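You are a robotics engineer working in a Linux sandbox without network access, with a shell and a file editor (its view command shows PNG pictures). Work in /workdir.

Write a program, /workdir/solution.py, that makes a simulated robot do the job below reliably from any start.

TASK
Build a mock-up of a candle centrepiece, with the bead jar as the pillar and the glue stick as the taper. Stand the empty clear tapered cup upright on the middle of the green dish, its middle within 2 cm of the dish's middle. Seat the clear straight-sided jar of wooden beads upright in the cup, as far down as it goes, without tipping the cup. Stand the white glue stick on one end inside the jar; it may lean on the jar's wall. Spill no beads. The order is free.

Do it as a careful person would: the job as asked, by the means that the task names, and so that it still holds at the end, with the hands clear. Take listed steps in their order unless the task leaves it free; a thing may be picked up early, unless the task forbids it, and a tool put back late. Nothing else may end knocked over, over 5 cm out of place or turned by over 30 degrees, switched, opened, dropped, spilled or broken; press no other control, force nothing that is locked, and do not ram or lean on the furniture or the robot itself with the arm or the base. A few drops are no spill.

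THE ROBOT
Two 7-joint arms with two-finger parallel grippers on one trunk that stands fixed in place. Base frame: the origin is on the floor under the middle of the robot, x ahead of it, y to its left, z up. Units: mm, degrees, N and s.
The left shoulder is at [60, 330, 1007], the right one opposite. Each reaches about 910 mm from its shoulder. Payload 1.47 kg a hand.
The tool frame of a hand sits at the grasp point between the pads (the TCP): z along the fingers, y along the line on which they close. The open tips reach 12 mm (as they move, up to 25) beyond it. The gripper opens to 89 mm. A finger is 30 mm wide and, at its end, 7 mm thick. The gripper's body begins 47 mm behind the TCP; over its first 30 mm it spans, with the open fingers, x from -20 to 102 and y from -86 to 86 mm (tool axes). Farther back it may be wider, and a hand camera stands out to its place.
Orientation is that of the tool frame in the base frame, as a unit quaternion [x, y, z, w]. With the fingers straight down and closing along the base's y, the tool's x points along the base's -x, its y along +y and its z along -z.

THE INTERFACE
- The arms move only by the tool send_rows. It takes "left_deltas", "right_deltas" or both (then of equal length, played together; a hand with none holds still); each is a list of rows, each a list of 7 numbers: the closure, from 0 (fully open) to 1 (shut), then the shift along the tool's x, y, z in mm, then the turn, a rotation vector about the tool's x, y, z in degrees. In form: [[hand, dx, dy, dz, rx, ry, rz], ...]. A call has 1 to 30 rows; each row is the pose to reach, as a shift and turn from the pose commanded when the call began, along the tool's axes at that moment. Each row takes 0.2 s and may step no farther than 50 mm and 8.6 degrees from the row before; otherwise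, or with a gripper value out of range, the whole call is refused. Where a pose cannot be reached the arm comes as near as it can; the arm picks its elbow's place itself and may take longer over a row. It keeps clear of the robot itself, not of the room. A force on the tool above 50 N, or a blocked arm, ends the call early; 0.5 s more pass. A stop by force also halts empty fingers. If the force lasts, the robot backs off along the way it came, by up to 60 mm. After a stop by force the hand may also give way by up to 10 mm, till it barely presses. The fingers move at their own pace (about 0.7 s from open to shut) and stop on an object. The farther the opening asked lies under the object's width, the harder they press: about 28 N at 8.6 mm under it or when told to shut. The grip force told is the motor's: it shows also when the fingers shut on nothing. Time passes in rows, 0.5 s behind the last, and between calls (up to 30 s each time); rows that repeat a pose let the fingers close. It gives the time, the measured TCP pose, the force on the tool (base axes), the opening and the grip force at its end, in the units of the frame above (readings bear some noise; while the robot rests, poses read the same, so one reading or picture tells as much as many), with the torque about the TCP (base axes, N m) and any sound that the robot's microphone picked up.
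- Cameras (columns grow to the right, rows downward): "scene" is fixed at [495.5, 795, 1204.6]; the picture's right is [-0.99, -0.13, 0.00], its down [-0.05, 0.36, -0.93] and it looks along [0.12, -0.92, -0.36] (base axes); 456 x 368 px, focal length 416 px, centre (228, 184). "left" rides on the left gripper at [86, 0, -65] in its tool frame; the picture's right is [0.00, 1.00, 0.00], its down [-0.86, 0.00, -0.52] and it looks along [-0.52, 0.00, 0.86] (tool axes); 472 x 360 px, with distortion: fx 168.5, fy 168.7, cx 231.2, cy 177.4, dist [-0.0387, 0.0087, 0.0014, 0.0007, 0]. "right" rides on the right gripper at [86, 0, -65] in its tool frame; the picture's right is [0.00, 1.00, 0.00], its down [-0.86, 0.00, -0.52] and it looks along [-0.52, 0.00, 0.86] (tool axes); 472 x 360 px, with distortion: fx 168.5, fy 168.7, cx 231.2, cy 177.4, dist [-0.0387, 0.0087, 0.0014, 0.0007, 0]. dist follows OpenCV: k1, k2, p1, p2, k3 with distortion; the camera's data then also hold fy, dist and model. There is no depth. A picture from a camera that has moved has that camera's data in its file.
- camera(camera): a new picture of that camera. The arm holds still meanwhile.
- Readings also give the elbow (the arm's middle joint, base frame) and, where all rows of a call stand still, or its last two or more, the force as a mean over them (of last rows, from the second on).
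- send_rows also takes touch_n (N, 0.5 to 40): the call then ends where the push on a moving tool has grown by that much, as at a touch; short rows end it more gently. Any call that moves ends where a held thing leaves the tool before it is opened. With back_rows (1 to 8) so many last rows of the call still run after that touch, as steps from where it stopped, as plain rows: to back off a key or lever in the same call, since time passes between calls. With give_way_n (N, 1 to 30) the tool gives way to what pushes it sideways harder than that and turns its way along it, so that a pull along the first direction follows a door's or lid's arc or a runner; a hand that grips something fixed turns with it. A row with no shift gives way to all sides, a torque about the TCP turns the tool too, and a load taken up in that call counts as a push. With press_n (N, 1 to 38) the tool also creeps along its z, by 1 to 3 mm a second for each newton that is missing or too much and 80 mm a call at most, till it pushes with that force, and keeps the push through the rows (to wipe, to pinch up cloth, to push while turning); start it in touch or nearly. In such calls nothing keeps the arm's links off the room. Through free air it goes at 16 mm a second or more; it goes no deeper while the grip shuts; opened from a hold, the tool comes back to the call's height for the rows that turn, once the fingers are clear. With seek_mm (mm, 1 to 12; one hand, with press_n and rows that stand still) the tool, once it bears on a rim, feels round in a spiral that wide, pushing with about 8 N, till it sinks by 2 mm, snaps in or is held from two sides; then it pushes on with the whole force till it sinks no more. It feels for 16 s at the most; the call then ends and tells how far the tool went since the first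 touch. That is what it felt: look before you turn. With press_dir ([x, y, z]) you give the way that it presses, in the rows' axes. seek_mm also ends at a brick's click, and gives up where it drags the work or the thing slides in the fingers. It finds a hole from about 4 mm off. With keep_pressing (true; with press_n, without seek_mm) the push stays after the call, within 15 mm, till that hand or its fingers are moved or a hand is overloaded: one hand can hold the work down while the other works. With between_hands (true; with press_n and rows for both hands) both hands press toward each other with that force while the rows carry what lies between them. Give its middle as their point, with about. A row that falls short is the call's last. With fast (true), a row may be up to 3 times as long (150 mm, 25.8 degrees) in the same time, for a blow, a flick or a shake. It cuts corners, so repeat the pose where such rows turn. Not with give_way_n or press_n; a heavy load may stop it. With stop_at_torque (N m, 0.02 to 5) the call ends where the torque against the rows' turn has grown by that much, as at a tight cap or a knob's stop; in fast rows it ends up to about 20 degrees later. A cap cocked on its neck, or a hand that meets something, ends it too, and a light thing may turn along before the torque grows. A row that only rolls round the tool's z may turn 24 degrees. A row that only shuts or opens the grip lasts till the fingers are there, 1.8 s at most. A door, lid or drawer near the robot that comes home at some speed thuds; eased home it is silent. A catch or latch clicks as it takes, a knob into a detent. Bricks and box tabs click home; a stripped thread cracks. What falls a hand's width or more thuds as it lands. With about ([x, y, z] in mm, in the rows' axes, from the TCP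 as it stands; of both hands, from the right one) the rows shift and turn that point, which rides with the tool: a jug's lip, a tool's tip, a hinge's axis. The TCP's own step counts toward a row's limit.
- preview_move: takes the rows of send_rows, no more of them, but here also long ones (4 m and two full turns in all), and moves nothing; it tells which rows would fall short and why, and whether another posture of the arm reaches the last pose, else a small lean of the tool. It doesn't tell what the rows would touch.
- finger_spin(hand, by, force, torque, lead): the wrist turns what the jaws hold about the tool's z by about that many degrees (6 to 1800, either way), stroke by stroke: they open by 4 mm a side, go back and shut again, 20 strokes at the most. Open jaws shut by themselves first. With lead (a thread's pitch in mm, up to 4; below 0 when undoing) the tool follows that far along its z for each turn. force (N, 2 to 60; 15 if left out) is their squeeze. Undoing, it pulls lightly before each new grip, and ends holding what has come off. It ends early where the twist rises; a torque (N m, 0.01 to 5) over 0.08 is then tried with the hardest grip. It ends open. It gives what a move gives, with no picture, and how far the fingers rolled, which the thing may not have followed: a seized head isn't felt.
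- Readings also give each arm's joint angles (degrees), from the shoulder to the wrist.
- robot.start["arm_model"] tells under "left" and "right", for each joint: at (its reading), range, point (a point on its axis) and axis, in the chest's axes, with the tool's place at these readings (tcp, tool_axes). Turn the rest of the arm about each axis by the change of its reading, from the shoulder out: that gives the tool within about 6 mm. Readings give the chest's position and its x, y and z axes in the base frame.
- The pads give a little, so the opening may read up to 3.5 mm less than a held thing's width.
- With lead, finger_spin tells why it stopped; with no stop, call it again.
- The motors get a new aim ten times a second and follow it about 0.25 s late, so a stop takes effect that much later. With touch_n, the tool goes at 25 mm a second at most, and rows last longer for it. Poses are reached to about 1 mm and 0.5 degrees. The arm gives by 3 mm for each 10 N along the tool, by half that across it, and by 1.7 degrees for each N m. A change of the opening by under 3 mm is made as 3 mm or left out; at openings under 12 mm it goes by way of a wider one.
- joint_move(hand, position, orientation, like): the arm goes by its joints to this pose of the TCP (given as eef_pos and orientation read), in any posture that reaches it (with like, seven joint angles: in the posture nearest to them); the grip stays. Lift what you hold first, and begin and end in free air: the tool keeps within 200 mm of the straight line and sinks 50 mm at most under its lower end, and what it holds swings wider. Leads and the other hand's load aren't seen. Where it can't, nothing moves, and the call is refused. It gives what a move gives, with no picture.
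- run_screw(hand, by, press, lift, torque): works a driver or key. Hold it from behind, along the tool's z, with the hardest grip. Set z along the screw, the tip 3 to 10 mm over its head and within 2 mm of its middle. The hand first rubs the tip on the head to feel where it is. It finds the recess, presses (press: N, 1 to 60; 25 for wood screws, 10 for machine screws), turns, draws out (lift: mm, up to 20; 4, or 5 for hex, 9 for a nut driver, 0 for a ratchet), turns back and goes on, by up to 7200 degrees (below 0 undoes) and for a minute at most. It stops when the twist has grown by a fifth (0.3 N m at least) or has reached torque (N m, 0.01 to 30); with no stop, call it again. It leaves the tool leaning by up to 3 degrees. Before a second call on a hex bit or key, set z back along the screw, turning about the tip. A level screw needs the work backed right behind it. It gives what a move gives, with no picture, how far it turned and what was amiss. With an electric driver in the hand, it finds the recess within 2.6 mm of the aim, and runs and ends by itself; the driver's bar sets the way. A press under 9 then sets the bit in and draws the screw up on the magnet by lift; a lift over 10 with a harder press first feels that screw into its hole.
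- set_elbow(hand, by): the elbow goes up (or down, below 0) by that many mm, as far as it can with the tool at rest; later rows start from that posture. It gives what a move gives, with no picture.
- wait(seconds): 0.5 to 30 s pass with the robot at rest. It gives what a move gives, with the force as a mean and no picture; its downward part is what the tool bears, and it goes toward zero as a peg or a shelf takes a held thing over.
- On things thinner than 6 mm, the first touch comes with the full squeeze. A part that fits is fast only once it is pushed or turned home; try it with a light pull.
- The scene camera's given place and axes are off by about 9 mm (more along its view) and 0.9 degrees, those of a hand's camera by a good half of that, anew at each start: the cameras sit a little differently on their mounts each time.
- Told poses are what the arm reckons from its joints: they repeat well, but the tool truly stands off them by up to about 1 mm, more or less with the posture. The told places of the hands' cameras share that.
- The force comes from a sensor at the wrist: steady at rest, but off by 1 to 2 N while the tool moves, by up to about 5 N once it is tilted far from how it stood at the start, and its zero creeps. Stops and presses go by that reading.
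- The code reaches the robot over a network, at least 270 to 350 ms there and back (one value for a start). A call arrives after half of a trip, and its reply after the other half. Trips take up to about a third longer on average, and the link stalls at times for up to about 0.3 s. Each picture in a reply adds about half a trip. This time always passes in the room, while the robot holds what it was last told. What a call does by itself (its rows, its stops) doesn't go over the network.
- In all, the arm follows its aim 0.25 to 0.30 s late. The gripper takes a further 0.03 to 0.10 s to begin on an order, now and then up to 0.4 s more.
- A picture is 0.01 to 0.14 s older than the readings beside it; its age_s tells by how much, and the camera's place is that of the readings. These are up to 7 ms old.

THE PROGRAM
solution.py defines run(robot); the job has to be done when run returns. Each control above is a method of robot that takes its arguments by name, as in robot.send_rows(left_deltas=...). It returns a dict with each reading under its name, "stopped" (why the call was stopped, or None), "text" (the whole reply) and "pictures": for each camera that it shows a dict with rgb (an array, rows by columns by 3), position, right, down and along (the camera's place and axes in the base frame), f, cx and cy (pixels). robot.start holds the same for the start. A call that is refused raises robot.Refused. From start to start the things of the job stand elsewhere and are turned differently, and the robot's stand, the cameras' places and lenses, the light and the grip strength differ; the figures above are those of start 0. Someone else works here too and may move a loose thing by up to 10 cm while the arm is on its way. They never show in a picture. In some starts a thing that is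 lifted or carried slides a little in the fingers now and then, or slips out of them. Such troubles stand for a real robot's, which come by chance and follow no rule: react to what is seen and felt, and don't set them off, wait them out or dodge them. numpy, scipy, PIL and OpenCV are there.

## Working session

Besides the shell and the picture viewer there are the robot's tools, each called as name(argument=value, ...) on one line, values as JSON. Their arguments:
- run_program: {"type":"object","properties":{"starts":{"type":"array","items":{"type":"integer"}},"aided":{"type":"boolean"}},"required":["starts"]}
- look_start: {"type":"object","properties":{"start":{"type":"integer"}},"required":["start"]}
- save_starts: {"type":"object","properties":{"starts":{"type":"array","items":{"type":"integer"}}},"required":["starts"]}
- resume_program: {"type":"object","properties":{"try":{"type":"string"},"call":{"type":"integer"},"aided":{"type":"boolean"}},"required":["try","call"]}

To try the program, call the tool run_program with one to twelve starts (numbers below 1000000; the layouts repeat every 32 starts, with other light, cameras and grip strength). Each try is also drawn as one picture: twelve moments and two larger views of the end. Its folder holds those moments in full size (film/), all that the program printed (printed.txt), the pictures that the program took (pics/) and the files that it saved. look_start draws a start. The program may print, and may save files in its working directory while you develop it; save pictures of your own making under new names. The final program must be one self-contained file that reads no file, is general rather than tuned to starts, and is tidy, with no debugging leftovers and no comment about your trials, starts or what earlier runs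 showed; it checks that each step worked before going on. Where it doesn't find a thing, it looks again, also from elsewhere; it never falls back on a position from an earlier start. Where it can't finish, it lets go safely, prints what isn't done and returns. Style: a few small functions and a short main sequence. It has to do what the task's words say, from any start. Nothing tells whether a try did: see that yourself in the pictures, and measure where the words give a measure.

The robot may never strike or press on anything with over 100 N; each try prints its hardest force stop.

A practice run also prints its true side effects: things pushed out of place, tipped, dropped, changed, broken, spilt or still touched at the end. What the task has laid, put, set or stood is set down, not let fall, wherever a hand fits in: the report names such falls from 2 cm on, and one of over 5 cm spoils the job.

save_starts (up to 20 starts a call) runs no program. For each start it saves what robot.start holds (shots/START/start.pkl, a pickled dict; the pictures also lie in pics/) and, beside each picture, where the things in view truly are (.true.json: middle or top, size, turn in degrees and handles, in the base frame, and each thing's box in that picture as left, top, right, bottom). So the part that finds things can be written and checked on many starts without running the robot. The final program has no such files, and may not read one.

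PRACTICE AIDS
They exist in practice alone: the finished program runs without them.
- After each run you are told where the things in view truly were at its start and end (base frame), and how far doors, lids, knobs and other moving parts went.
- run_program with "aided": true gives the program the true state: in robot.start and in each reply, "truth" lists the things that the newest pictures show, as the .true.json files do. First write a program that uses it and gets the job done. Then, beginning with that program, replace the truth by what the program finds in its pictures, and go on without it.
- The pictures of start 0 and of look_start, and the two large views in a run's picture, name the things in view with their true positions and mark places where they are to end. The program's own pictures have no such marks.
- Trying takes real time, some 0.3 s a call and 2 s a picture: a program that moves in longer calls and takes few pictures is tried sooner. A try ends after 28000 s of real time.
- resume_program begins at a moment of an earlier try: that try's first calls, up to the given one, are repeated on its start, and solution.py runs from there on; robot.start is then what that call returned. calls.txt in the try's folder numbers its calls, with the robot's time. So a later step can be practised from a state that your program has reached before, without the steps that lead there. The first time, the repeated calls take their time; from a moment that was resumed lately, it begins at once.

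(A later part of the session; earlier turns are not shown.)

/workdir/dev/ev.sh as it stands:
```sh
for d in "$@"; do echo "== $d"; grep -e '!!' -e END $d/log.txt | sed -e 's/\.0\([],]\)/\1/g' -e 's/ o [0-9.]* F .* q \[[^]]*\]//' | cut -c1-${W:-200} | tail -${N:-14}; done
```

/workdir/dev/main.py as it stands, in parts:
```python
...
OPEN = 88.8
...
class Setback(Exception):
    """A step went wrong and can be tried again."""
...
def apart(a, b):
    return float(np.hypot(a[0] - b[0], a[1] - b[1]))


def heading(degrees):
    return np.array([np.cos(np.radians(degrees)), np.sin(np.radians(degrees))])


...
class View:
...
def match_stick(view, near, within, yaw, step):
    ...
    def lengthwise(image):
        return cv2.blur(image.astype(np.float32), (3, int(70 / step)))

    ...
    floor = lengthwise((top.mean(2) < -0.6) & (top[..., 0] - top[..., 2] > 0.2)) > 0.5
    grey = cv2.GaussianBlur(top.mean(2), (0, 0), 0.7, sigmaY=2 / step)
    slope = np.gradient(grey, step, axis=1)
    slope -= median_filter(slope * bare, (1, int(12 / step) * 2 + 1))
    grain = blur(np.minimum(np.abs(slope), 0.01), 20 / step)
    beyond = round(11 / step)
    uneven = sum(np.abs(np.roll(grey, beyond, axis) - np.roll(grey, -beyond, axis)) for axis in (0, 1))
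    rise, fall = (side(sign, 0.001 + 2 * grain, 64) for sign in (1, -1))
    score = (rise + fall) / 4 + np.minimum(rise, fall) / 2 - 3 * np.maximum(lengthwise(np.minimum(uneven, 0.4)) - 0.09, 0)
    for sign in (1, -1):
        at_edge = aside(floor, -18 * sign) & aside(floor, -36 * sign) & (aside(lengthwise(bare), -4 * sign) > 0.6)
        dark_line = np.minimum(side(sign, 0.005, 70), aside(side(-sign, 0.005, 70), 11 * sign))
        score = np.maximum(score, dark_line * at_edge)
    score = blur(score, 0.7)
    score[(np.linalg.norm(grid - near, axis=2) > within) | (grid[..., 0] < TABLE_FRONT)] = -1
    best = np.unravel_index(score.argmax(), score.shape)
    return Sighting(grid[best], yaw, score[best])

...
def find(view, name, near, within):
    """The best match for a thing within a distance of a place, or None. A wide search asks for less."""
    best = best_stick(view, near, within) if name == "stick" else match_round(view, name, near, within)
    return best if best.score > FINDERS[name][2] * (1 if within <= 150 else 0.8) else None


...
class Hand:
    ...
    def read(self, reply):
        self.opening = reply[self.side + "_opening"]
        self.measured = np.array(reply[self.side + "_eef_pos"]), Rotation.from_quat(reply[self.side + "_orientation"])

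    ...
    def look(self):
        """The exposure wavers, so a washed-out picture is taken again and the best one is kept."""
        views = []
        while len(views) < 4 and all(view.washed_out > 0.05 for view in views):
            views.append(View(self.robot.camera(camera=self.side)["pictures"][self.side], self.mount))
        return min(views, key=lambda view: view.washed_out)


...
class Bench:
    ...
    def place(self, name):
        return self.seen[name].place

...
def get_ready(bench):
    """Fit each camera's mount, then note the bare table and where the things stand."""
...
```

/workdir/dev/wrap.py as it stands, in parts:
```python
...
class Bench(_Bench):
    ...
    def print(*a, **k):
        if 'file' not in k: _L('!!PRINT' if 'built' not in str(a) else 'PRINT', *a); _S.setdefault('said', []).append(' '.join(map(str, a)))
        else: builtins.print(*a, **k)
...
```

```bash
cd /workdir && sed -n 330,660p dev/main.py
```

```text
    """Whether a colourless patch as wide as the stick shows among the beads."""
    grid = square(jar, 40, 1.0)
    top = view.top(grid, IN_CUP + 20)
    plain = (np.ptp(top, axis=2) < 0.3) & (top.mean(2) > -1.3)
    return ring_mean(plain & (np.linalg.norm(grid - jar, axis=2) < 28), 0, 5).max() > 0.7


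def finger_edges(hand):
    """Points on the outlines of the open fingers, and beside each a point within the finger."""
    outline = [((16.1, 2.9, 9.3), (16.1, 6.7, 9.3), 5), ((11.7, 0.4, 10.2), (-12.2, 0.4, 10.2), 10),
               ((-14.2, 0.4, 8.2), (-14.4, 0.4, -16), 10), ((16.1, 7.2, 8.3), (16.3, 7.2, -0.7), 8)]
    for side in (1, -1):
        for first, last, count in outline:
            points = np.vstack([np.linspace(first, last, count), (5, 2, 0)])
            yield hand.place + hand.attitude.apply((points + (0, OPEN / 2, 0)) * (1, side, 1))


def fit_mount(view, hand):
    """How the camera truly sits on the hand, from where it sees the open fingers."""
    points, outward = [], []
    for edge in finger_edges(hand):
        uv = view.pixels(edge)
        normal = (uv[-2] - uv[0])[::-1] * (1, -1)
        normal *= np.sign(normal @ (uv[0] - uv[-1])) / np.linalg.norm(normal)
        points += list(edge[:-1])
        outward += [normal] * (len(edge) - 1)
    points, outward = np.array(points), np.array(outward)

    def rise(image, uv, across):
        outside, inside = (map_coordinates(image, (uv + s * across * outward).T[::-1], order=1).T for s in (1, -1))
        return outside - inside

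    grey = view.rgb.mean(2)
    shifts = np.mgrid[-16:17, -16:17, -26:27:2].reshape(3, -1).T
    uv = view.pixels(points - (shifts @ view.axes.T)[:, None])
    match = np.minimum(rise(blur(np.log(grey + 10), 1), uv, 1.5), 0.6).mean(1)
    if match.max() < 0.4:
        return None
    mount = np.r_[shifts[match.argmax()], 0.0, 0.0, 0.0]
    offsets = np.arange(-2.5, 2.6, 0.1)
    for _ in range(3):
        uv = view.remount(mount).pixels(points)
        steep = rise(grey, uv + offsets[:, None, None] * outward, 0.7)
        weight = np.maximum(steep - 0.7 * steep.max(0), 1e-9)
        seen = uv + (offsets @ weight / weight.sum(0))[:, None] * outward
        mount = least_squares(
            lambda m: np.r_[((view.remount(m).pixels(points) - seen) * outward).sum(1), 1.5 * m[3:]],
            mount, loss="soft_l1", f_scale=0.5).x
    return mount


# ---------------------------------------------------------------- moving

class Hand:
    """One arm. The tool leans outward by tilt in the upright plane through the shoulder,
    is swung aside from that plane, and is rolled about its own axis; at roll 0 the camera is on top."""

    def __init__(self, robot, side):
        self.robot, self.side = robot, side
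        self.sign = 1 if side == "left" else -1
        self.mount = np.zeros(6)
        self.asked, self.holding, self.taken, self.lost = OPEN, None, None, None
        self.read(robot.start)
        self.place, self.attitude = self.measured
        model = robot.start["arm_model"][side]
        wrist = model["at"][6] * np.sign(np.dot(model["axis"][6], model["tool_axes"][2]))
        self.tilt, self.roll, self.swing = 0.0, wrist, 0.0
        self.take_measured()

    def read(self, reply):
        self.opening = reply[self.side + "_opening"]
        self.measured = np.array(reply[self.side + "_eef_pos"]), Rotation.from_quat(reply[self.side + "_orientation"])

    def take_measured(self):
        self.place, self.attitude = self.measured
        x, y, z = self.attitude.apply(UP)
        self.tilt = np.degrees(np.arctan2(np.hypot(x, y), -z))
        self.swing = wrap(np.degrees(np.arctan2(y, x)) - self.bearing(self.place)) if self.tilt > 30 else 0
        off = self.aimed(self.place, self.tilt, self.roll, self.swing).inv() * self.attitude
        self.roll += off.as_rotvec(degrees=True)[2]

    def bearing(self, xy):
        offset = xy[:2] - SHOULDER[self.side]
        return np.degrees(np.arctan2(offset[1], offset[0]))

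    def outward(self, xy):
        return heading(self.bearing(xy))

    def stretch(self, *places):
        return max(apart(place, SHOULDER[self.side]) for place in places)

    def within_reach(self, xy, z, tilt):
        """The place at height z over xy, drawn in as far as the arm's length asks."""
        sin, cos = np.sin(np.radians(tilt)), np.cos(np.radians(tilt))
        wrist_back, wrist_up = WRIST[0] * cos + WRIST[1] * sin, WRIST[1] * cos - WRIST[0] * sin
        reach = wrist_back + np.sqrt(ARM ** 2 - (z + wrist_up - SHOULDER_HEIGHT) ** 2)
        return at(xy[:2] - self.outward(xy) * max(self.stretch(xy) - reach, 0), z)

    def swing_at(self, xy):
        """A loaded arm shakes when it is folded in one upright plane, so the jar is brought in from aside."""
        return -25 * self.sign * np.clip((740 - self.stretch(xy)) / 100, 0, 1)

    def yaw(self):
        return self.bearing(self.place) + self.swing

    def aimed(self, place, tilt, roll, swing=0):
        return Rotation.from_euler("ZYZ", [self.bearing(place) + swing, 180 - tilt, 180 + roll], degrees=True)

    def send(self, rows, **options):
        closure = 1 - self.asked / OPEN
        reply = self.robot.send_rows(**{self.side + "_deltas": [[closure, *map(float, row)] for row in rows]}, **options)
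        self.read(reply)
        if self.holding and ("left the tool" in (reply["stopped"] or "") or self.opening < self.asked + 2.5):
            self.lost, self.holding = self.holding, None
            self.take_measured()
            raise Setback(f"the {self.lost} slipped out of the fingers")
        return reply["stopped"]

    def glide(self, end, touch):
        """One straight run to end (place, tilt, roll, swing). Return why it fell short, if it did."""
        begin = np.r_[self.place, self.tilt, self.roll, self.swing]
        length = np.linalg.norm(end[:3] - begin[:3])
        turn = np.abs(end[3:] - begin[3:]).sum() + abs(self.bearing(end) - self.bearing(begin))
        count = int(max(length / (18 if self.holding else 28), turn / 4.5)) + 1
        eased = (1 - np.cos(np.linspace(0, np.pi, count + 1)[1:])) / 2
        path = begin + eased[:, None] * (end - begin)
        for part in np.array_split(path, (count + 29) // 30):
            poses = [(p[:3], self.aimed(p[:3], *p[3:])) for p in part]
            back = self.attitude.inv()
            rows = [np.r_[back.apply(p - self.place), (back * a).as_rotvec(degrees=True)] for p, a in poses]
            if self.send(rows, **({"touch_n": touch} if touch else {})):
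                self.take_measured()
                return "stopped"
            (self.place, self.attitude), (self.tilt, self.roll, self.swing) = poses[-1], part[-1, 3:]
            missed = self.measured[0] - self.place
            twist = self.measured[1] * self.attitude.inv()
            if np.linalg.norm(missed) > 5 or np.degrees(twist.magnitude()) > 3:
                self.settle()
                return "off course"
            self.place = self.place + missed / 4
            self.attitude = Rotation.from_rotvec(twist.as_rotvec() / 4) * self.attitude
        return None

    def move(self, place, tilt=None, roll=None, touch=None):
        """Go there, making up for a miss. With touch, stop at that force and tell whether it was felt."""
        swing = self.swing_at(place) if self.holding == "jar" else self.swing if tilt is None else 0
        end = np.r_[place, self.tilt if tilt is None else tilt, self.roll if roll is None else roll, swing]
        for _ in range(5):
            fault = self.glide(end, touch)
            if fault != "off course":
                break
        if fault and not (touch and fault == "stopped"):
            raise Setback(f"the {self.side} arm did not get there ({fault})")
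        return bool(fault)

    def settle(self):
        self.read(self.robot.wait(seconds=0.5))
        self.take_measured()

    def lift_to(self, z):
        if self.place[2] < z - 3:
            self.move(self.within_reach(self.place, z, self.tilt))

    def jaws(self, opening):
        self.asked, self.holding = opening, None
        self.send([np.zeros(6)])

    def grip(self, name, width):
        self.jaws(width - 9)
        if abs(self.opening - width) > 3:
            raise Setback(f"the fingers did not shut on the {name}")
        self.holding = name

    def park(self):
        """Wait high at the side, with the elbow straight above the arm."""
        place = at(SHOULDER[self.side] + 420 * heading(12 * self.sign), TABLE + 300)
        self.lift_to(CLEAR)
        self.move(place, 25, 0)
        try:
            self.read(self.robot.joint_move(
                hand=self.side, position=place.tolist(), orientation=self.aimed(place, 25, 0).as_quat().tolist(),
                like=[-12, -30, 0, 135, 0, 50, 0]))
            self.take_measured()
        except self.robot.Refused:
            pass

    def look(self):
        """The exposure wavers, so a washed-out picture is taken again and the best one is kept."""
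        views = []
        while len(views) < 4 and all(view.washed_out > 0.05 for view in views):
            views.append(View(self.robot.camera(camera=self.side)["pictures"][self.side], self.mount))
        return min(views, key=lambda view: view.washed_out)


# ---------------------------------------------------------------- the job

class Bench:
    """The two hands, where the things were last seen, and where the table is bare."""

    def __init__(self, robot):
        self.hands = [Hand(robot, side) for side in SHOULDER]
        self.active = self.hands[0]
        self.missing = STEPS[0]
        self.seen = {}
        self.grid = square(np.array([700.0, 0.0]), 500, 5.0)
        self.bare = np.zeros(self.grid.shape[:2], bool)

    def use(self, hand):
        if hand is not self.active:
            self.active.park()
        self.active = hand
        return hand

    def nearest(self, *places):
        return min(self.hands, key=lambda hand: hand.stretch(*places))

    def place(self, name):
        return self.seen[name].place

    def note(self, name, xy):
        self.seen[name] = Sighting(np.array(xy[:2]), 0, 0)

    def on_dish(self, name):
        return {name, "dish"} <= self.seen.keys() and apart(self.place(name), self.place("dish")) < 35


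def get_ready(bench):
    """Fit each camera's mount, then note the bare table and where the things stand."""
    for hand in bench.hands:
        hand.park()
    for hand in bench.hands:
        bench.use(hand)
        for y in (200, 100, 300):
            hand.move(at((720, y * hand.sign), CLEAR + 30), SLANT, 0)
            hand.settle()
            mount = fit_mount(hand.look(), hand)
            if mount is not None:
                hand.mount = mount
                break
        else:
            raise Stuck(f"the {hand.side} camera does not show its fingers")
        for y in (260, 60):
            survey(bench, hand, (600, y * hand.sign), ("dish", "cup", "jar", "stick"))


def survey(bench, hand, xy, names):
    """Look over the table from high up and keep the best sighting of each thing."""
    bench.use(hand).lift_to(CLEAR)
    hand.move(at(xy, CLEAR + 30), SLANT, 0)
    view = hand.look()
    in_front = view.pixels(np.dstack([bench.grid, np.full(bench.bare.shape, TABLE)]))[..., 1] < 270
    bench.bare |= in_front & bare_table(view.top(bench.grid, TABLE), 5.0)
    for name in names:
        ahead, reach = (0, REACH_DOWN + 110) if name == "stick" else (70, REACH + 30)
        sighting = find(view, name, view.place[:2] + ahead * hand.outward(view.place), 210 + ahead)
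        if not sighting or bench.nearest(sighting.place).stretch(sighting.place) > reach:
            continue
        if name not in bench.seen or sighting.score > bench.seen[name].score:
            bench.seen[name] = sighting


def look_over(hand, xy, z=CLEAR, short=45):
    """A picture from above a place, with the TCP somewhat short of it."""
    goal = hand.within_reach(xy - short * hand.outward(xy), z, SLANT)
    if apart(hand.place, goal) > 40:
        hand.lift_to(CLEAR)
    hand.move(goal, SLANT, 0)
    return hand.look()


def follow(bench, name, hand):
    """Look again where a thing was last seen, till it shows twice in one place. Return that view, or None."""
    looks = list(STICK_LOOKS if name == "stick" else ROUND_LOOKS)
    for _ in range(len(looks) + 4):
        last = bench.place(name)
        viewer = hand or bench.active
        if viewer.stretch(last) > REACH + 30:
            viewer = bench.nearest(last)
        view = look_over(bench.use(viewer), last, *looks[0])
        sighting = find(view, name, last, 140)
        if sighting:
            bench.seen[name] = sighting
            if apart(sighting.place, last) < 12:
                return view
        elif not (looks := looks[1:]):
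            break
    del bench.seen[name]
    return None


def locate(bench, name, hand=None):
    """See a thing from above and return the view. If it is not where it was, search the table for it."""
    lookouts = [(x, y) for x in (660, 600, 720, 540) for y in (-360, -240, -120, -10, 120, 240, 360)]
    if name in bench.seen:
        lookouts.sort(key=lambda xy: apart(xy, bench.place(name)))
    for xy in lookouts:
        if name not in bench.seen:
            survey(bench, bench.nearest(xy), xy, [name])
        if name in bench.seen and (view := follow(bench, name, hand)):
            return view
    raise Stuck(f"the {name} was not found")


def free_spot(bench, hand, name, reach):
    """Bare table that both hands reach, as far as may be from the other things."""
    survey(bench, hand, (620, 20 * hand.sign), [])
    room = cv2.distanceTransform(bench.bare.astype(np.uint8), cv2.DIST_L2, 3) * 5.0
    stretch = np.max([np.linalg.norm(bench.grid - shoulder, axis=2) for shoulder in SHOULDER.values()], axis=0)
    others = np.min([np.linalg.norm(bench.grid - s.place, axis=2) for n, s in bench.seen.items() if n != name], axis=0)
    worth = np.minimum(others, 200) + 1.5 * np.minimum(room, 100) - 0.1 * stretch
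    worth[(stretch > reach) | (room < 40) | (others < 125)] = -np.inf
    if not np.isfinite(worth.max()):
        raise Stuck(f"there is no free spot to pass the {name} on")
    return bench.grid[np.unravel_index(worth.argmax(), worth.shape)]


def foot_height(bench, name):
    return IN_DISH if bench.on_dish(name) else TABLE


def pick_round(bench, hand, name):
    """Take the cup or the jar by its top, after a last look from close by."""
    shape, foot = ROUND[name], foot_height(bench, name)
    kind, within = ("cup on dish", 12) if name == "cup" and bench.on_dish(name) else (name, 110)
    for _ in range(4):
        last = bench.place(name)
        sighting = find(look_over(hand, last, foot + shape.grasp_height + 45), kind, last, within)
        if not sighting:
            raise Setback(f"the {name} is no longer there")
        bench.seen[name] = sighting
        if hand.stretch(sighting.place) > REACH + 15:
```

```bash
cd /workdir && sed -n 660,1000p dev/main.py; cat dev/build.sh
```

```text
        if hand.stretch(sighting.place) > REACH + 15:
            raise Setback(f"the {name} has moved out of reach")
        if apart(sighting.place, last) < 4:
            break
    else:
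        raise Setback(f"the {name} keeps moving")
    if hand.move(at(sighting.place, foot + shape.grasp_height), touch=4):
        raise Setback(f"the fingers met something on the way to the {name}")
    hand.grip(name, shape.width)


def carry(bench, hand, xy):
    """Carry low over the table, and higher only where the other tall thing is in the way."""
    name = hand.holding
    other = bench.seen.get("jar" if name == "cup" else "cup")
    way = np.linspace(hand.place[:2], xy, 50)
    blocked = other is not None and np.linalg.norm(way - other.place, axis=1).min() < 110
    hand.lift_to(TABLE + (118 if blocked else 48) + ROUND[name].grasp_height)
    hand.move(at(xy, hand.place[2]))


def set_down(bench, hand, foot, slack=22):
    """Lower the held round thing till it bears. Let go only if that is at the right height, and tell."""
    name = hand.holding
    level = foot + ROUND[name].grasp_height
    if not hand.move(at(hand.place, level - 15), touch=4) or hand.place[2] > level + slack:
        return False
    bench.note(name, hand.place)
    hand.jaws(OPEN)
    hand.move(hand.place - 60 * hand.attitude.apply(UP))
    return True


def cup_onto_dish(bench, hand):
    """Hold the cup over the dish, see the dish through it, and set it down on the middle."""
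    for _ in range(3):
        dish = bench.place("dish")
        carry(bench, hand, dish)
        sighting = find(hand.look(), "dish", dish, 120)
        if not sighting or hand.stretch(sighting.place) > REACH + 15:
            break
        bench.seen["dish"] = sighting
        if apart(sighting.place, dish) < 4 and set_down(bench, hand, IN_DISH, 18):
            return
    raise Setback("the cup could not be set on the dish")


def jar_into_cup(bench, hand):
    """Lower the jar into the cup, allowing for how it hangs in the fingers."""
    beads = bead_template(hand.look(), hand)
    cup = bench.place("cup")
    over = IN_DISH + ROUND["cup"].height + 25 + ROUND["jar"].grasp_height
    carry(bench, hand, cup + (hand.place[:2] - cup) * min(130 / apart(hand.place, cup), 1))
    for shift in ((0, 0), (0, 0), (-3, 0), (3, 0), (0, 3), (0, -3)):
        hand.lift_to(over)
        hand.move(at(cup, over))
        view = hand.look()
        if dish_astray(view, bench.place("dish")):
            raise Setback("the dish has moved")
        ahead, sunk, lean = jar_in_hand(view, hand, beads)
        if lean > 2:
            hand.move(hand.place, hand.tilt - min(lean, 7))
            ahead, sunk, lean = jar_in_hand(hand.look(), hand, beads)
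        hand.move(at(cup + shift - ahead * heading(hand.yaw()), over + sunk - 12))
        if set_down(bench, hand, IN_CUP + sunk, 14):
            return
    raise Setback("the jar did not go down into the cup")


def bring_round(bench, name, goal, finish):
    """Take the cup or the jar to its goal, or to where the other hand can go on with it."""
    if name not in bench.seen:
        locate(bench, name)
    hand = bench.nearest(bench.place(name), bench.place(goal))
    spot = None
    if hand.stretch(bench.place(name), bench.place(goal)) > REACH:
        hand = bench.nearest(bench.place(name))
        if hand is bench.nearest(bench.place(goal)):
            raise Stuck(f"the {name} or the {goal} is out of reach")
        spot = free_spot(bench, hand, name, REACH - 50)
    if not bench.on_dish(name):
        locate(bench, name, hand)
    if hand.stretch(bench.place(name)) > REACH + 15:
        return
    pick_round(bench, bench.use(hand), name)
    if spot is None:
        finish(bench, hand)
    else:
        carry(bench, hand, spot)
        if not set_down(bench, hand, TABLE):
            raise Setback(f"the {name} did not come to rest on the table")
    hand.park()


def end_grasp(bench, hand):
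    """The grasp from straight above at the better end of the stick, so that it hangs down once the hand is level."""
    stick, choices = bench.seen["stick"], []
    for yaw in (stick.yaw, stick.yaw + 180):
        xy = stick.place + heading(yaw) * STICK_TO_TCP
        roll = wrap(hand.bearing(xy) - yaw)
        crowded = max(0, 130 - min(apart(xy + d * heading(yaw), bench.place("jar")) for d in (0, 40, 80)))
        cost = 3 * max(hand.stretch(xy), REACH_DOWN - 20) + 0.2 * abs(roll) + 3 * crowded + 500 * (abs(roll) > 165)
        choices.append((cost, Grasp(xy, 0, roll)))
    return min(choices, key=lambda choice: choice[0])[1]


def far_grasp(bench, hand):
    """A leaning grasp, which reaches farther but serves only to lay the stick down nearer."""
    stick = bench.seen["stick"]
    xy = min((stick.place + end * heading(stick.yaw) for end in (-25, 25)), key=hand.stretch)
    tilt = max(hand.stretch(xy) - REACH_DOWN, 0) / 4 + 1
    if tilt > 22:
        raise Stuck("the stick lies out of reach")
    xy = xy - STICK_GRIP[2] * np.sin(np.radians(tilt)) * hand.outward(xy)
    return Grasp(xy, tilt, (hand.bearing(xy) - stick.yaw + 90) % 180 - 90)


def pick_stick(bench, hand, grasp):
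    """After a last look from close by, feel for the table astride the stick, pinch the stick and lift it."""
    hand.move(hand.within_reach(grasp.place, CLEAR, grasp.tilt), grasp.tilt, grasp.roll)
    hand.jaws(34 - grasp.tilt / 3)
    hand.move(at(grasp.place, TABLE + 45))
    sighting = find(hand.look(), "stick", bench.place("stick"), 110)
    if sighting and apart(sighting.place, bench.place("stick")) > 15:
        raise Setback("the stick has moved")
    if not hand.move(at(grasp.place, TABLE + 14), touch=3) or hand.place[2] > TABLE + 29 + grasp.tilt / 4:
        raise Setback("the fingers did not come down on the table")
    hand.move(at(grasp.place, hand.place[2] + 1.5 - grasp.tilt / 5))
    hand.grip("stick", STICK_WIDTH)
    hand.taken = grasp
    hand.lift_to(TABLE + 80)


def lay_stick(bench, hand, grasp):
    hand.move(hand.within_reach(grasp.place, hand.place[2], grasp.tilt), grasp.tilt, grasp.roll)
    hand.move(at(grasp.place, TABLE + 26 + grasp.tilt / 5), touch=12)
    bench.note("stick", hand.place - hand.attitude.apply([STICK_TO_TCP, 0, 0]))
    hand.jaws(34 - grasp.tilt / 3)
    hand.lift_to(TABLE + 70)
    hand.jaws(OPEN)


def stand_stick(bench, hand):
    """Turn the stick upright, lower it into the middle of the jar and push it down among the beads."""
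    jar = bench.place("jar")
    rim = IN_CUP + ROUND["jar"].height
    over = rim + STICK_LENGTH + 30
    if apart(hand.place, jar) > 200:
        halt = jar + 160 * (hand.place[:2] - jar) / apart(hand.place, jar) + (50, 0)
        halt -= hand.outward(halt) * max(hand.stretch(halt) - REACH + 30, 0)
        hand.move(at(halt, TABLE + 145), SLANT, 0)
    hand.lift_to(over)
    hand.move(at(jar - 10 * hand.outward(jar), over), 62, 0)
    view = hand.look()
    if dish_astray(view, bench.place("dish")):
        raise Setback("the dish has moved")
    droop = stick_droop(view, hand)
    if droop > 32:
        hand.move(at(jar - 40 * hand.outward(jar), over))
        droop = stick_droop(hand.look(), hand, 22)
    if droop > 55:
        raise Setback("the stick has swung too far in the fingers")
    grip = hand.aimed(at(jar, over), 90 - droop, 0).apply(STICK_GRIP)
    hand.move(at(jar - grip[:2], over), 90 - droop)
    level = rim + FINGER_HALF + 5 - 25 * np.sin(np.radians(max(droop, 0)))
    hand.move(at(hand.place, level), touch=4)
    if hand.place[2] > level + 25:
        raise Setback("the stick met something above the beads")
    bench.note("stick", jar)
    hand.jaws(45)
    hand.lift_to(over)
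    hand.jaws(OPEN)


def bring_stick(bench):
    """Take the stick to the jar, or to where a hand can go on with it."""
    def able(hand):
        return hand.stretch(end_grasp(bench, hand).place) <= REACH_DOWN

    locate(bench, "stick")
    stick, jar = bench.place("stick"), bench.place("jar")
    hand = min(filter(able, bench.hands), key=lambda hand: hand.stretch(jar), default=bench.nearest(stick))
    direct = able(hand) and hand.stretch(jar) <= REACH + 10
    spot = None if direct else free_spot(bench, hand, "stick", REACH_DOWN)
    if hand is not bench.active or not direct:
        locate(bench, "stick", hand)
    if apart(bench.place("stick"), stick) > 10:
        return
    grasp = end_grasp(bench, hand) if direct or able(hand) else far_grasp(bench, hand)
    pick_stick(bench, hand, grasp)
    if direct:
        stand_stick(bench, hand)
    elif grasp.tilt:
        lay_stick(bench, hand, grasp._replace(place=spot))
    else:
        xy = spot + (0, STICK_TO_TCP * hand.sign)
        lay_stick(bench, hand, Grasp(xy, 0, hand.bearing(xy) - 90 * hand.sign))


def inspect(bench):
    """Look at the dish and return the name of the first thing that it still lacks."""
    load = [name for name in STEPS if bench.on_dish(name)]
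    view = locate(bench, "dish")
    dish = bench.place("dish")
    for name in load:
        if not bench.on_dish(name):
            bench.note(name, dish)
    jar = find(view, "jar in cup", dish, 30)
    if jar:
        bench.seen["jar"] = bench.seen["cup"] = jar
        if apart(jar.place, dish) > 20:
            raise Stuck("the cup with the jar stands off the dish's middle")
        return None if bench.on_dish("stick") and stick_in_jar(view, jar.place) else "stick"
    if not bench.on_dish("cup"):
        return "cup"
    cup = find(look_over(bench.active, dish, CLEAR, 110), "cup on dish", bench.place("cup"), 25)
    if not cup:
        del bench.seen["cup"]
        return "cup"
    agreed = apart(cup.place, bench.place("cup")) < 7
    bench.note("cup", (cup.place + bench.place("cup")) / 2 if agreed else cup.place)
    return "jar" if apart(cup.place, dish) < 12 else "cup"


def clear_hand(bench):
    """Set down what the hand still holds, where it was taken if that can be done, and open the hand up high."""
    hand = bench.active
    for _ in range(3):
        with suppress(Setback):
            if hand.holding == "stick":
                hand.lift_to(CLEAR + 55)
                lay_stick(bench, hand, hand.taken)
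            elif hand.holding:
                carry(bench, hand, bench.place(hand.holding))
                set_down(bench, hand, foot_height(bench, hand.holding), 40)
    if hand.holding:
        hand.move(at(hand.place, TABLE + 25), touch=4)
    if hand.lost:
        bench.note(hand.lost, hand.place)
        hand.lost = None
    if hand.asked < OPEN:
        hand.jaws(min(hand.opening + 15, OPEN))
        hand.lift_to(CLEAR)
        hand.jaws(OPEN)


def build(bench):
    """Do the next missing step till none is left."""
    get_ready(bench)
    for _ in range(20):
        try:
            clear_hand(bench)
            bench.missing = inspect(bench)
            if bench.missing == "cup":
                bring_round(bench, "cup", "dish", cup_onto_dish)
            elif bench.missing == "jar":
                bring_round(bench, "jar", "cup", jar_into_cup)
            elif bench.missing == "stick":
                bring_stick(bench)
            else:
                return
        except Setback as setback:
            print(f"Trying again: {setback}.")
    raise Stuck("too many tries")


def run(robot):
    bench = Bench(robot)
    try:
        build(bench)
        print("The centrepiece is built.")
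    except (Setback, Stuck, robot.Refused) as reason:
        print(f"Stopping: {reason}. Not in place: {', '.join(STEPS[STEPS.index(bench.missing):])}.")
    with suppress(Setback, robot.Refused):
        clear_hand(bench)
        bench.active.park()
cd /workdir; cp dev/main.py solution.py
[ "$1" = final ] && exit
cat dev/wrap.py >> solution.py
[ "$1" = truth ] && echo "USE_TRUTH = True" >> solution.py || echo "USE_TRUTH = False" >> solution.py
python3 -c "import solution"
```

```bash
cd /workdir && cp dev/main.py dev/main_023.py && python3 - <<'EOF'
p='dev/main.py'
s=open(p).read()
a='''    sighting = find(hand.look(), "stick", bench.place("stick"), 110)
    if sighting and apart(sighting.place, bench.place("stick")) > 15:
        raise Setback("the stick has moved")
'''
b='''    sighting = find(hand.look(), "stick", bench.place("stick"), 110)
    between_fingers = sighting and abs((grasp.place - sighting.place) @ heading(sighting.yaw + 90)) < 22
    if between_fingers and apart(sighting.place, bench.place("stick")) > 15:
        raise Setback("the stick has shifted lengthwise")
'''
assert a in s
s=s.replace(a,b)
a='''    get_ready(bench)
    for _ in range(20):
'''
assert a in s
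s=s.replace(a,'''    get_ready(bench)
    for _ in range(30):
''')
open(p,'w').write(s)
EOF
python3 -m pyflakes dev/main.py 2>&1 | head; python3 - <<'EOF'
import ast,re
s=open('/workdir/dev/main.py').read()
t=ast.parse(s)
names=[]
for n in ast.walk(t):
    if isinstance(n,(ast.FunctionDef,ast.ClassDef)): names.append(n.name)
for n in t.body:
    if isinstance(n,ast.Assign):
        for x in ast.walk(n.targets[0]):
            if isinstance(x,ast.Name): names.append(x.id)
for n in names:
    if len(re.findall(r'\b'+n+r'\b',s))<2: print('unused',n)
print(max(len(l) for l in s.splitlines()))
EOF
W=200 N=400 bash dev/ev.sh runs/023_start33 2>/dev/null | grep -n -i -B3 -A3 "has moved" | head -40; ls runs | tail -8
```

```text
python3.13: No module named pyflakes
122
1-== runs/023_start33
2- 131.1 #57 r move/carry/bring_round [720.2  -0.2 892. ]  rel [-34.1   0.   35.2] tilt 5 !!SLID jar [-3.6  0.3  3.3]
3- 221.6     find stick w110: ([551.5, -219.2], 0, 0.82) err [-128.5  -19.2] !!WRONG
4: 221.6 !!PRINT Trying again: the stick has moved.
5- 271.8     find stick w110: None !!MISSED
6- 343.1 #152 l move/stand_stick/bring_stick [709.1  63.7 863.7] stopped in row 16 (left hand): the held thing left the tool; the comma rel [-39.9  -2.7  97.6] tilt 90 !!SLID stick [ 6.7 -2.3 76.5]
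7- 343.1 !!PRINT Trying again: the stick slipped out of the fingers.
022_start57
022_start58
023_start33
023_start55
023_start60
023_start61
023_start62
023_start63
```

```bash
cd /workdir && python3 - <<'EOF'
p='dev/main.py'
s=open(p).read()
a='''    sighting = find(hand.look(), "stick", bench.place("stick"), 110)
    between_fingers = sighting and abs((grasp.place - sighting.place) @ heading(sighting.yaw + 90)) < 22
    if between_fingers and apart(sighting.place, bench.place("stick")) > 15:
        raise Setback("the stick has shifted lengthwise")
'''
b='''    stick = bench.seen["stick"]
    if sighting := find(hand.look(), "stick", stick.place, 110):
        along, across = (abs((sighting.place - stick.place) @ heading(stick.yaw + turn)) for turn in (0, 90))
        if along > 15 and across < 22:
            raise Setback("the stick has shifted lengthwise")
'''
assert a in s
s=s.replace(a,b)
open(p,'w').write(s)
EOF
awk 'length>120{print FILENAME": "FNR": "length}' dev/main.py
bash dev/build.sh final && python3 -c "import solution; print('ok')" && cmp solution.py dev/main.py
```

```text
dev/main.py: 240: 122
dev/main.py: 440: 121
ok
```

```bash
cd /workdir && python3 - <<'EOF'
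p='dev/main.py'
s=open(p).read()
a='''    score = (rise + fall) / 4 + np.minimum(rise, fall) / 2 - 3 * np.maximum(lengthwise(np.minimum(uneven, 0.4)) - 0.09, 0)
'''
b='''    clutter = np.maximum(lengthwise(np.minimum(uneven, 0.4)) - 0.09, 0)
    score = (rise + fall) / 4 + np.minimum(rise, fall) / 2 - 3 * clutter
'''
assert a in s
s=s.replace(a,b)
a='''        closure = 1 - self.asked / OPEN
        reply = self.robot.send_rows(**{self.side + "_deltas": [[closure, *map(float, row)] for row in rows]}, **options)
'''
b='''        deltas = [[1 - self.asked / OPEN, *map(float, row)] for row in rows]
        reply = self.robot.send_rows(**{self.side + "_deltas": deltas}, **options)
'''
assert a in s
s=s.replace(a,b)
open(p,'w').write(s)
EOF
awk 'length>120{print FILENAME": "FNR": "length}' dev/main.py
bash dev/build.sh final && python3 -c "import solution; print('ok')" && cmp solution.py dev/main.py && cp dev/main.py dev/main_024.py
```

```text
ok
```

run_program(starts=[100,101,102,103,104,105,106,107,108,109,110,111], aided=false)

```text
start 100: the program ran to its end; ended at 228 s after 106 calls; force stops 0; side effects: none; picture: runs/024_start100/film.png
truly, at the start (base frame, mm): rinsing cup middle [678.0, 81.0, 805.0], turned 17.0 degrees; green dish middle [637.0, 241.0, 773.0], turned 77.0 degrees; bead jar middle [800.0, -354.0, 803.0], turned -158.0 degrees; glue stick middle [630.0, -200.0, 765.0], turned 0.0 degrees
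truly, at the end (base frame, mm): rinsing cup middle [634.0, 240.0, 809.0], turned 27.0 degrees; green dish middle [637.0, 241.0, 773.0], turned 77.0 degrees; bead jar middle [634.0, 240.0, 843.0], turned -110.0 degrees; glue stick middle [621.0, 229.0, 859.0], turned 41.0 degrees
truly, parts that move: glue gun switch slides from 0 (shut) to 10 (open) mm: 0 at the start, 0 to 0 on the way, 0 at the end
Trying again: the cup is no longer there.
The centrepiece is built.

start 101: the program ran to its end; ended at 225 s after 101 calls; force stops 0; side effects: none; picture: runs/024_start101/film.png
truly, at the start (base frame, mm): rinsing cup middle [757.0, -25.0, 805.0], turned -75.0 degrees; green dish middle [669.0, 187.0, 773.0], turned 15.0 degrees; bead jar middle [632.0, -25.0, 803.0], turned -160.0 degrees; glue stick middle [630.0, -200.0, 765.0], turned 0.0 degrees
truly, at the end (base frame, mm): rinsing cup middle [665.0, 192.0, 809.0], turned -64.0 degrees; green dish middle [669.0, 187.0, 773.0], turned 15.0 degrees; bead jar middle [666.0, 189.0, 841.0], turned -167.0 degrees; glue stick middle [659.0, 172.0, 855.0], turned 19.0 degrees
The centrepiece is built.

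start 102: the program ran to its end; ended at 298 s after 142 calls; force stops 0; side effects: none; picture: runs/024_start102/film.png
truly, at the start (base frame, mm): rinsing cup middle [712.0, 45.0, 805.0], turned 100.0 degrees; green dish middle [729.0, 330.0, 773.0], turned -48.0 degrees; bead jar middle [621.0, -69.0, 803.0], turned -133.0 degrees; glue stick middle [630.0, -200.0, 765.0], turned 0.0 degrees
truly, at the end (base frame, mm): rinsing cup middle [732.0, 330.0, 809.0], turned 128.0 degrees; green dish middle [729.0, 330.0, 773.0], turned -48.0 degrees; bead jar middle [731.0, 330.0, 843.0], turned -119.0 degrees; glue stick middle [738.0, 340.0, 859.0], turned -4.0 degrees
Trying again: the cup slipped out of the fingers.
The centrepiece is built.

start 103: the program ran to its end; ended at 219 s after 112 calls; force stops 0; side effects: none; picture: runs/024_start103/film.png
truly, at the start (base frame, mm): rinsing cup middle [726.0, 37.0, 805.0], turned -81.0 degrees; green dish middle [678.0, 191.0, 773.0], turned 84.0 degrees; bead jar middle [798.0, -312.0, 803.0], turned -113.0 degrees; glue stick middle [680.0, -150.0, 765.0], turned 0.0 degrees
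truly, at the end (base frame, mm): rinsing cup middle [677.0, 192.0, 809.0], turned -69.0 degrees; green dish middle [678.0, 191.0, 773.0], turned 84.0 degrees; bead jar middle [675.0, 193.0, 841.0], turned -74.0 degrees; glue stick middle [675.0, 209.0, 857.0], turned 16.0 degrees
truly, parts that move: glue gun switch slides from 0 (shut) to 10 (open) mm: 0 at the start, 0 to 0 on the way, 0 at the end; glue gun trigger slides from 0 (shut) to 14 (open) mm: -0 at the start, -0 to -0 on the way, -0 at the end
The centrepiece is built.

start 104: the program ran to its end; ended at 301 s after 153 calls; force stops 0; side effects: none; picture: runs/024_start104/film.png
truly, at the start (base frame, mm): rinsing cup middle [721.0, 43.0, 805.0], turned 162.0 degrees; green dish middle [689.0, 259.0, 773.0], turned 76.0 degrees; bead jar middle [828.0, -176.0, 803.0], turned 109.0 degrees; glue stick middle [680.0, -150.0, 765.0], turned 0.0 degrees
truly, at the end (base frame, mm): rinsing cup middle [688.0, 259.0, 809.0], turned 177.0 degrees; green dish middle [689.0, 259.0, 773.0], turned 76.0 degrees; bead jar middle [688.0, 259.0, 843.0], turned 119.0 degrees; glue stick middle [678.0, 273.0, 859.0], turned 26.0 degrees
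The centrepiece is built.

start 105: the program ran to its end; ended at 215 s after 95 calls; force stops 0; side effects: none; picture: runs/024_start105/film.png
truly, at the start (base frame, mm): rinsing cup middle [715.0, -22.0, 805.0], turned -91.0 degrees; green dish middle [696.0, 166.0, 773.0], turned -169.0 degrees; bead jar middle [754.0, -345.0, 803.0], turned 108.0 degrees; glue stick middle [580.0, -200.0, 765.0], turned 0.0 degrees
truly, at the end (base frame, mm): rinsing cup middle [698.0, 168.0, 809.0], turned -75.0 degrees; green dish middle [696.0, 166.0, 773.0], turned -169.0 degrees; bead jar middle [698.0, 168.0, 843.0], turned 147.0 degrees; glue stick middle [689.0, 182.0, 860.0], turned 31.0 degrees
The centrepiece is built.

start 106: the program ran to its end; ended at 231 s after 124 calls; force stops 0; side effects: none; picture: runs/024_start106/film.png
truly, at the start (base frame, mm): rinsing cup middle [770.0, -71.0, 805.0], turned -10.0 degrees; green dish middle [723.0, 161.0, 773.0], turned 98.0 degrees; bead jar middle [817.0, -282.0, 803.0], turned -22.0 degrees; glue stick middle [680.0, -250.0, 765.0], turned 0.0 degrees
truly, at the end (base frame, mm): rinsing cup middle [727.0, 161.0, 809.0], turned 5.0 degrees; green dish middle [723.0, 161.0, 773.0], turned 98.0 degrees; bead jar middle [727.0, 161.0, 843.0], turned 10.0 degrees; glue stick middle [721.0, 174.0, 859.0], turned 23.0 degrees
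The centrepiece is built.

start 107: the program ran to its end; ended at 221 s after 91 calls; force stops 0; side effects: none; picture: runs/024_start107/film.png
truly, at the start (base frame, mm): rinsing cup middle [565.0, -35.0, 805.0], turned -171.0 degrees; green dish middle [580.0, 394.0, 773.0], turned -167.0 degrees; bead jar middle [701.0, -82.0, 803.0], turned 132.0 degrees; glue stick middle [580.0, -200.0, 765.0], turned 0.0 degrees
truly, at the end (base frame, mm): rinsing cup middle [580.0, 394.0, 809.0], turned -128.0 degrees; green dish middle [580.0, 394.0, 773.0], turned -167.0 degrees; bead jar middle [580.0, 394.0, 843.0], turned 147.0 degrees; glue stick middle [571.0, 406.0, 857.0], turned -16.0 degrees
The centrepiece is built.

start 108: the program ran to its end; ended at 480 s after 214 calls; force stops 0; side effects: none; picture: runs/024_start108/film.png
truly, at the start (base frame, mm): rinsing cup middle [723.0, 107.0, 805.0], turned 2.0 degrees; green dish middle [681.0, 287.0, 773.0], turned -108.0 degrees; bead jar middle [805.0, -127.0, 803.0], turned 79.0 degrees; glue stick middle [630.0, -150.0, 765.0], turned 0.0 degrees
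truly, at the end (base frame, mm): rinsing cup middle [679.0, 289.0, 809.0], turned 18.0 degrees; green dish middle [681.0, 287.0, 773.0], turned -108.0 degrees; bead jar middle [679.0, 289.0, 843.0], turned 98.0 degrees; glue stick middle [666.0, 278.0, 859.0], turned -70.0 degrees
Trying again: the stick has shifted lengthwise.
The centrepiece is built.

start 109: the program ran to its end; ended at 278 s after 120 calls; force stops 0; side effects: none; picture: runs/024_start109/film.png
truly, at the start (base frame, mm): rinsing cup middle [715.0, -17.0, 805.0], turned -174.0 degrees; green dish middle [739.0, 279.0, 773.0], turned -123.0 degrees; bead jar middle [723.0, -185.0, 803.0], turned -174.0 degrees; glue stick middle [630.0, -200.0, 765.0], turned 0.0 degrees
truly, at the end (base frame, mm): rinsing cup middle [738.0, 281.0, 809.0], turned -151.0 degrees; green dish middle [739.0, 279.0, 773.0], turned -123.0 degrees; bead jar middle [738.0, 281.0, 842.0], turned -155.0 degrees; glue stick middle [724.0, 290.0, 859.0], turned 7.0 degrees
The centrepiece is built.

start 110: the program ran to its end; ended at 326 s after 138 calls; force stops 0; side effects: none; picture: runs/024_start110/film.png
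truly, at the start (base frame, mm): rinsing cup middle [621.0, 55.0, 805.0], turned -75.0 degrees; green dish middle [691.0, 206.0, 773.0], turned 63.0 degrees; bead jar middle [767.0, -273.0, 803.0], turned 24.0 degrees; glue stick middle [630.0, -200.0, 765.0], turned 0.0 degrees
truly, at the end (base frame, mm): rinsing cup middle [694.0, 209.0, 809.0], turned -61.0 degrees; green dish middle [691.0, 206.0, 773.0], turned 63.0 degrees; bead jar middle [694.0, 209.0, 843.0], turned 60.0 degrees; glue stick middle [696.0, 222.0, 859.0], turned -24.0 degrees
Trying again: the fingers did not shut on the stick.
Trying again: the stick slipped out of the fingers.
The centrepiece is built.

start 111: the program ran to its end; ended at 229 s after 110 calls; force stops 0; side effects: none; picture: runs/024_start111/film.png
truly, at the start (base frame, mm): rinsing cup middle [684.0, 4.0, 805.0], turned 44.0 degrees; green dish middle [700.0, 208.0, 773.0], turned -137.0 degrees; bead jar middle [768.0, -351.0, 803.0], turned 127.0 degrees; glue stick middle [630.0, -250.0, 765.0], turned 0.0 degrees
truly, at the end (base frame, mm): rinsing cup middle [702.0, 208.0, 809.0], turned 64.0 degrees; green dish middle [700.0, 208.0, 773.0], turned -137.0 degrees; bead jar middle [701.0, 208.0, 843.0], turned 168.0 degrees; glue stick middle [699.0, 224.0, 859.0], turned 28.0 degrees
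The centrepiece is built.
```

View /workdir/runs/024_start101/film.png

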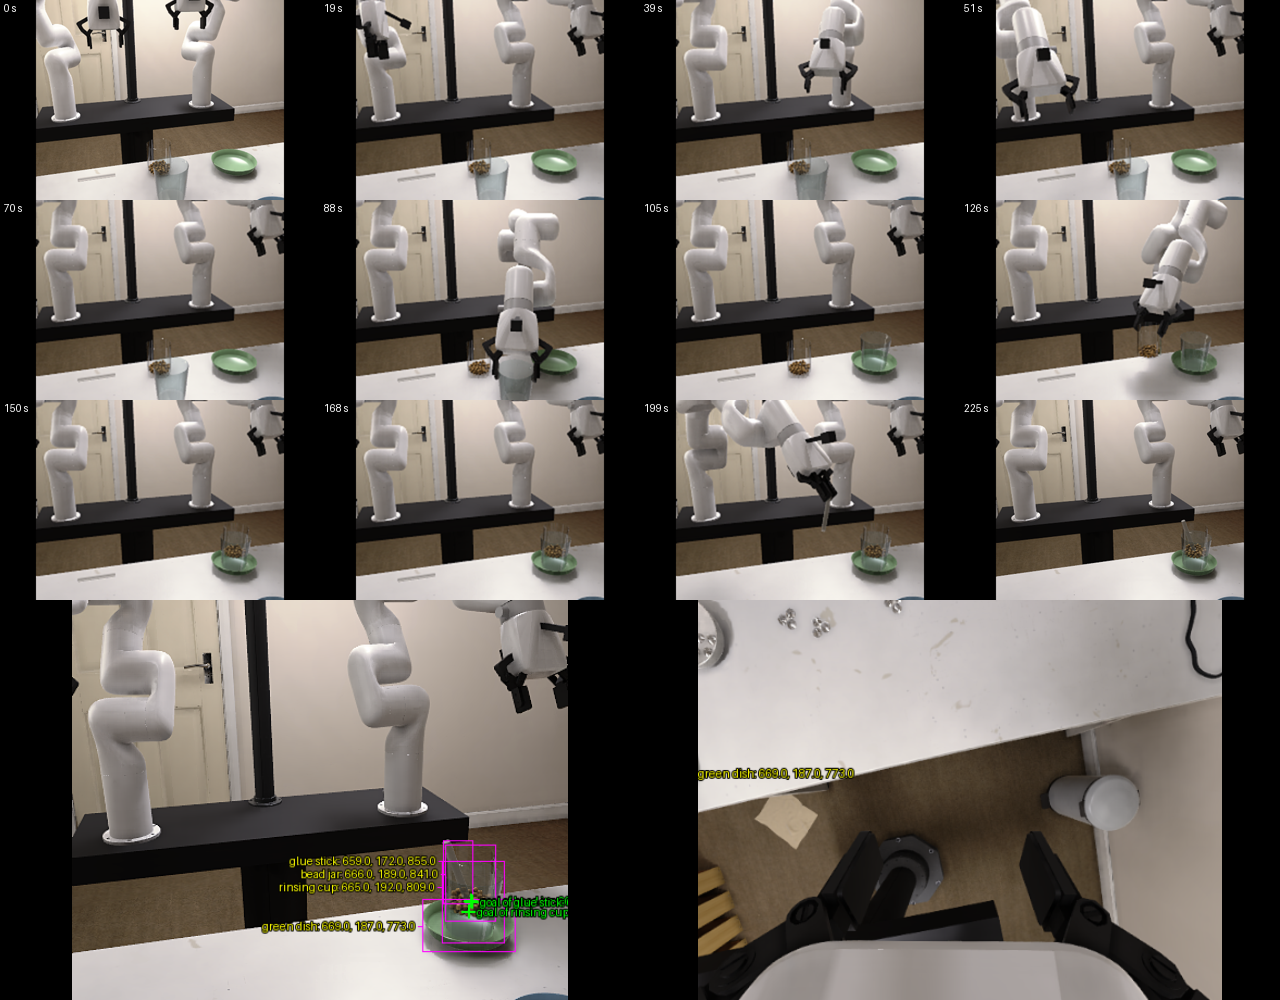

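```bash
cd /workdir && ls runs/024_start101 runs/024_start101/film; cat dev/mont.py
```

```text
runs/024_start101:
calls.txt
film
film.png
pics
printed.txt
solution.py

runs/024_start101/film:
00_0s.png
01_19s.png
02_39s.png
03_51s.png
04_70s.png
05_88s.png
06_105s.png
07_126s.png
08_150s.png
09_168s.png
10_199s.png
11_225s.png
import sys,pickle,numpy as np,cv2
def load(f):
    r=pickle.load(open(f,'rb')); return list(r['pictures'].values())[0],r
if __name__=='__main__':
    out,cols,sc=sys.argv[1],int(sys.argv[2]),float(sys.argv[3]); ims=[]
    for f in sys.argv[4:]:
        im=load(f)[0]['rgb'] if f.endswith('pkl') else cv2.imread(f)[...,::-1]
        c=np.zeros((368,472,3),np.uint8); c[:im.shape[0],:im.shape[1]]=im
        c=cv2.resize(c,None,fx=sc,fy=sc,interpolation=cv2.INTER_CUBIC)
        cv2.putText(c,f.split('/')[-1][:-4],(5,15),0,.5,(255,0,0),1); ims.append(c)
    while len(ims)%cols: ims.append(ims[0]*0)
    cv2.imwrite(out,np.vstack([np.hstack(ims[i:i+cols]) for i in range(0,len(ims),cols)])[...,::-1])
```

```bash
cd /workdir && cat > dev/ends.py <<'EOF'
import sys,glob,cv2,numpy as np
ims=[]
for d in sys.argv[2:]:
    f=sorted(glob.glob(d+'/film/*.png'))[-1]
    im=cv2.imread(f); b=im.astype(int)
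    g=((b[...,1]-np.maximum(b[...,0],b[...,2]))>14).astype(np.uint8)
    n,l,st,c=cv2.connectedComponentsWithStats(g)
    if n>1:
        k=1+st[1:,4].argmax(); x,y=c[k]
    else: x,y=im.shape[1]/2,im.shape[0]/2
    crop=cv2.getRectSubPix(im,(130,150),(float(x),float(y-35)))
    crop=cv2.resize(crop,None,fx=2.4,fy=2.4,interpolation=cv2.INTER_CUBIC)
    cv2.putText(crop,d.split('_')[-1],(5,15),0,.5,(0,0,255),1); ims.append(crop)
while len(ims)%4: ims.append(ims[0]*0)
cv2.imwrite(sys.argv[1],np.vstack([np.hstack(ims[i:i+4]) for i in range(0,len(ims),4)]))
EOF
python3 dev/ends.py /tmp/ends024.png runs/024_start*
```

```text
(no output)
```

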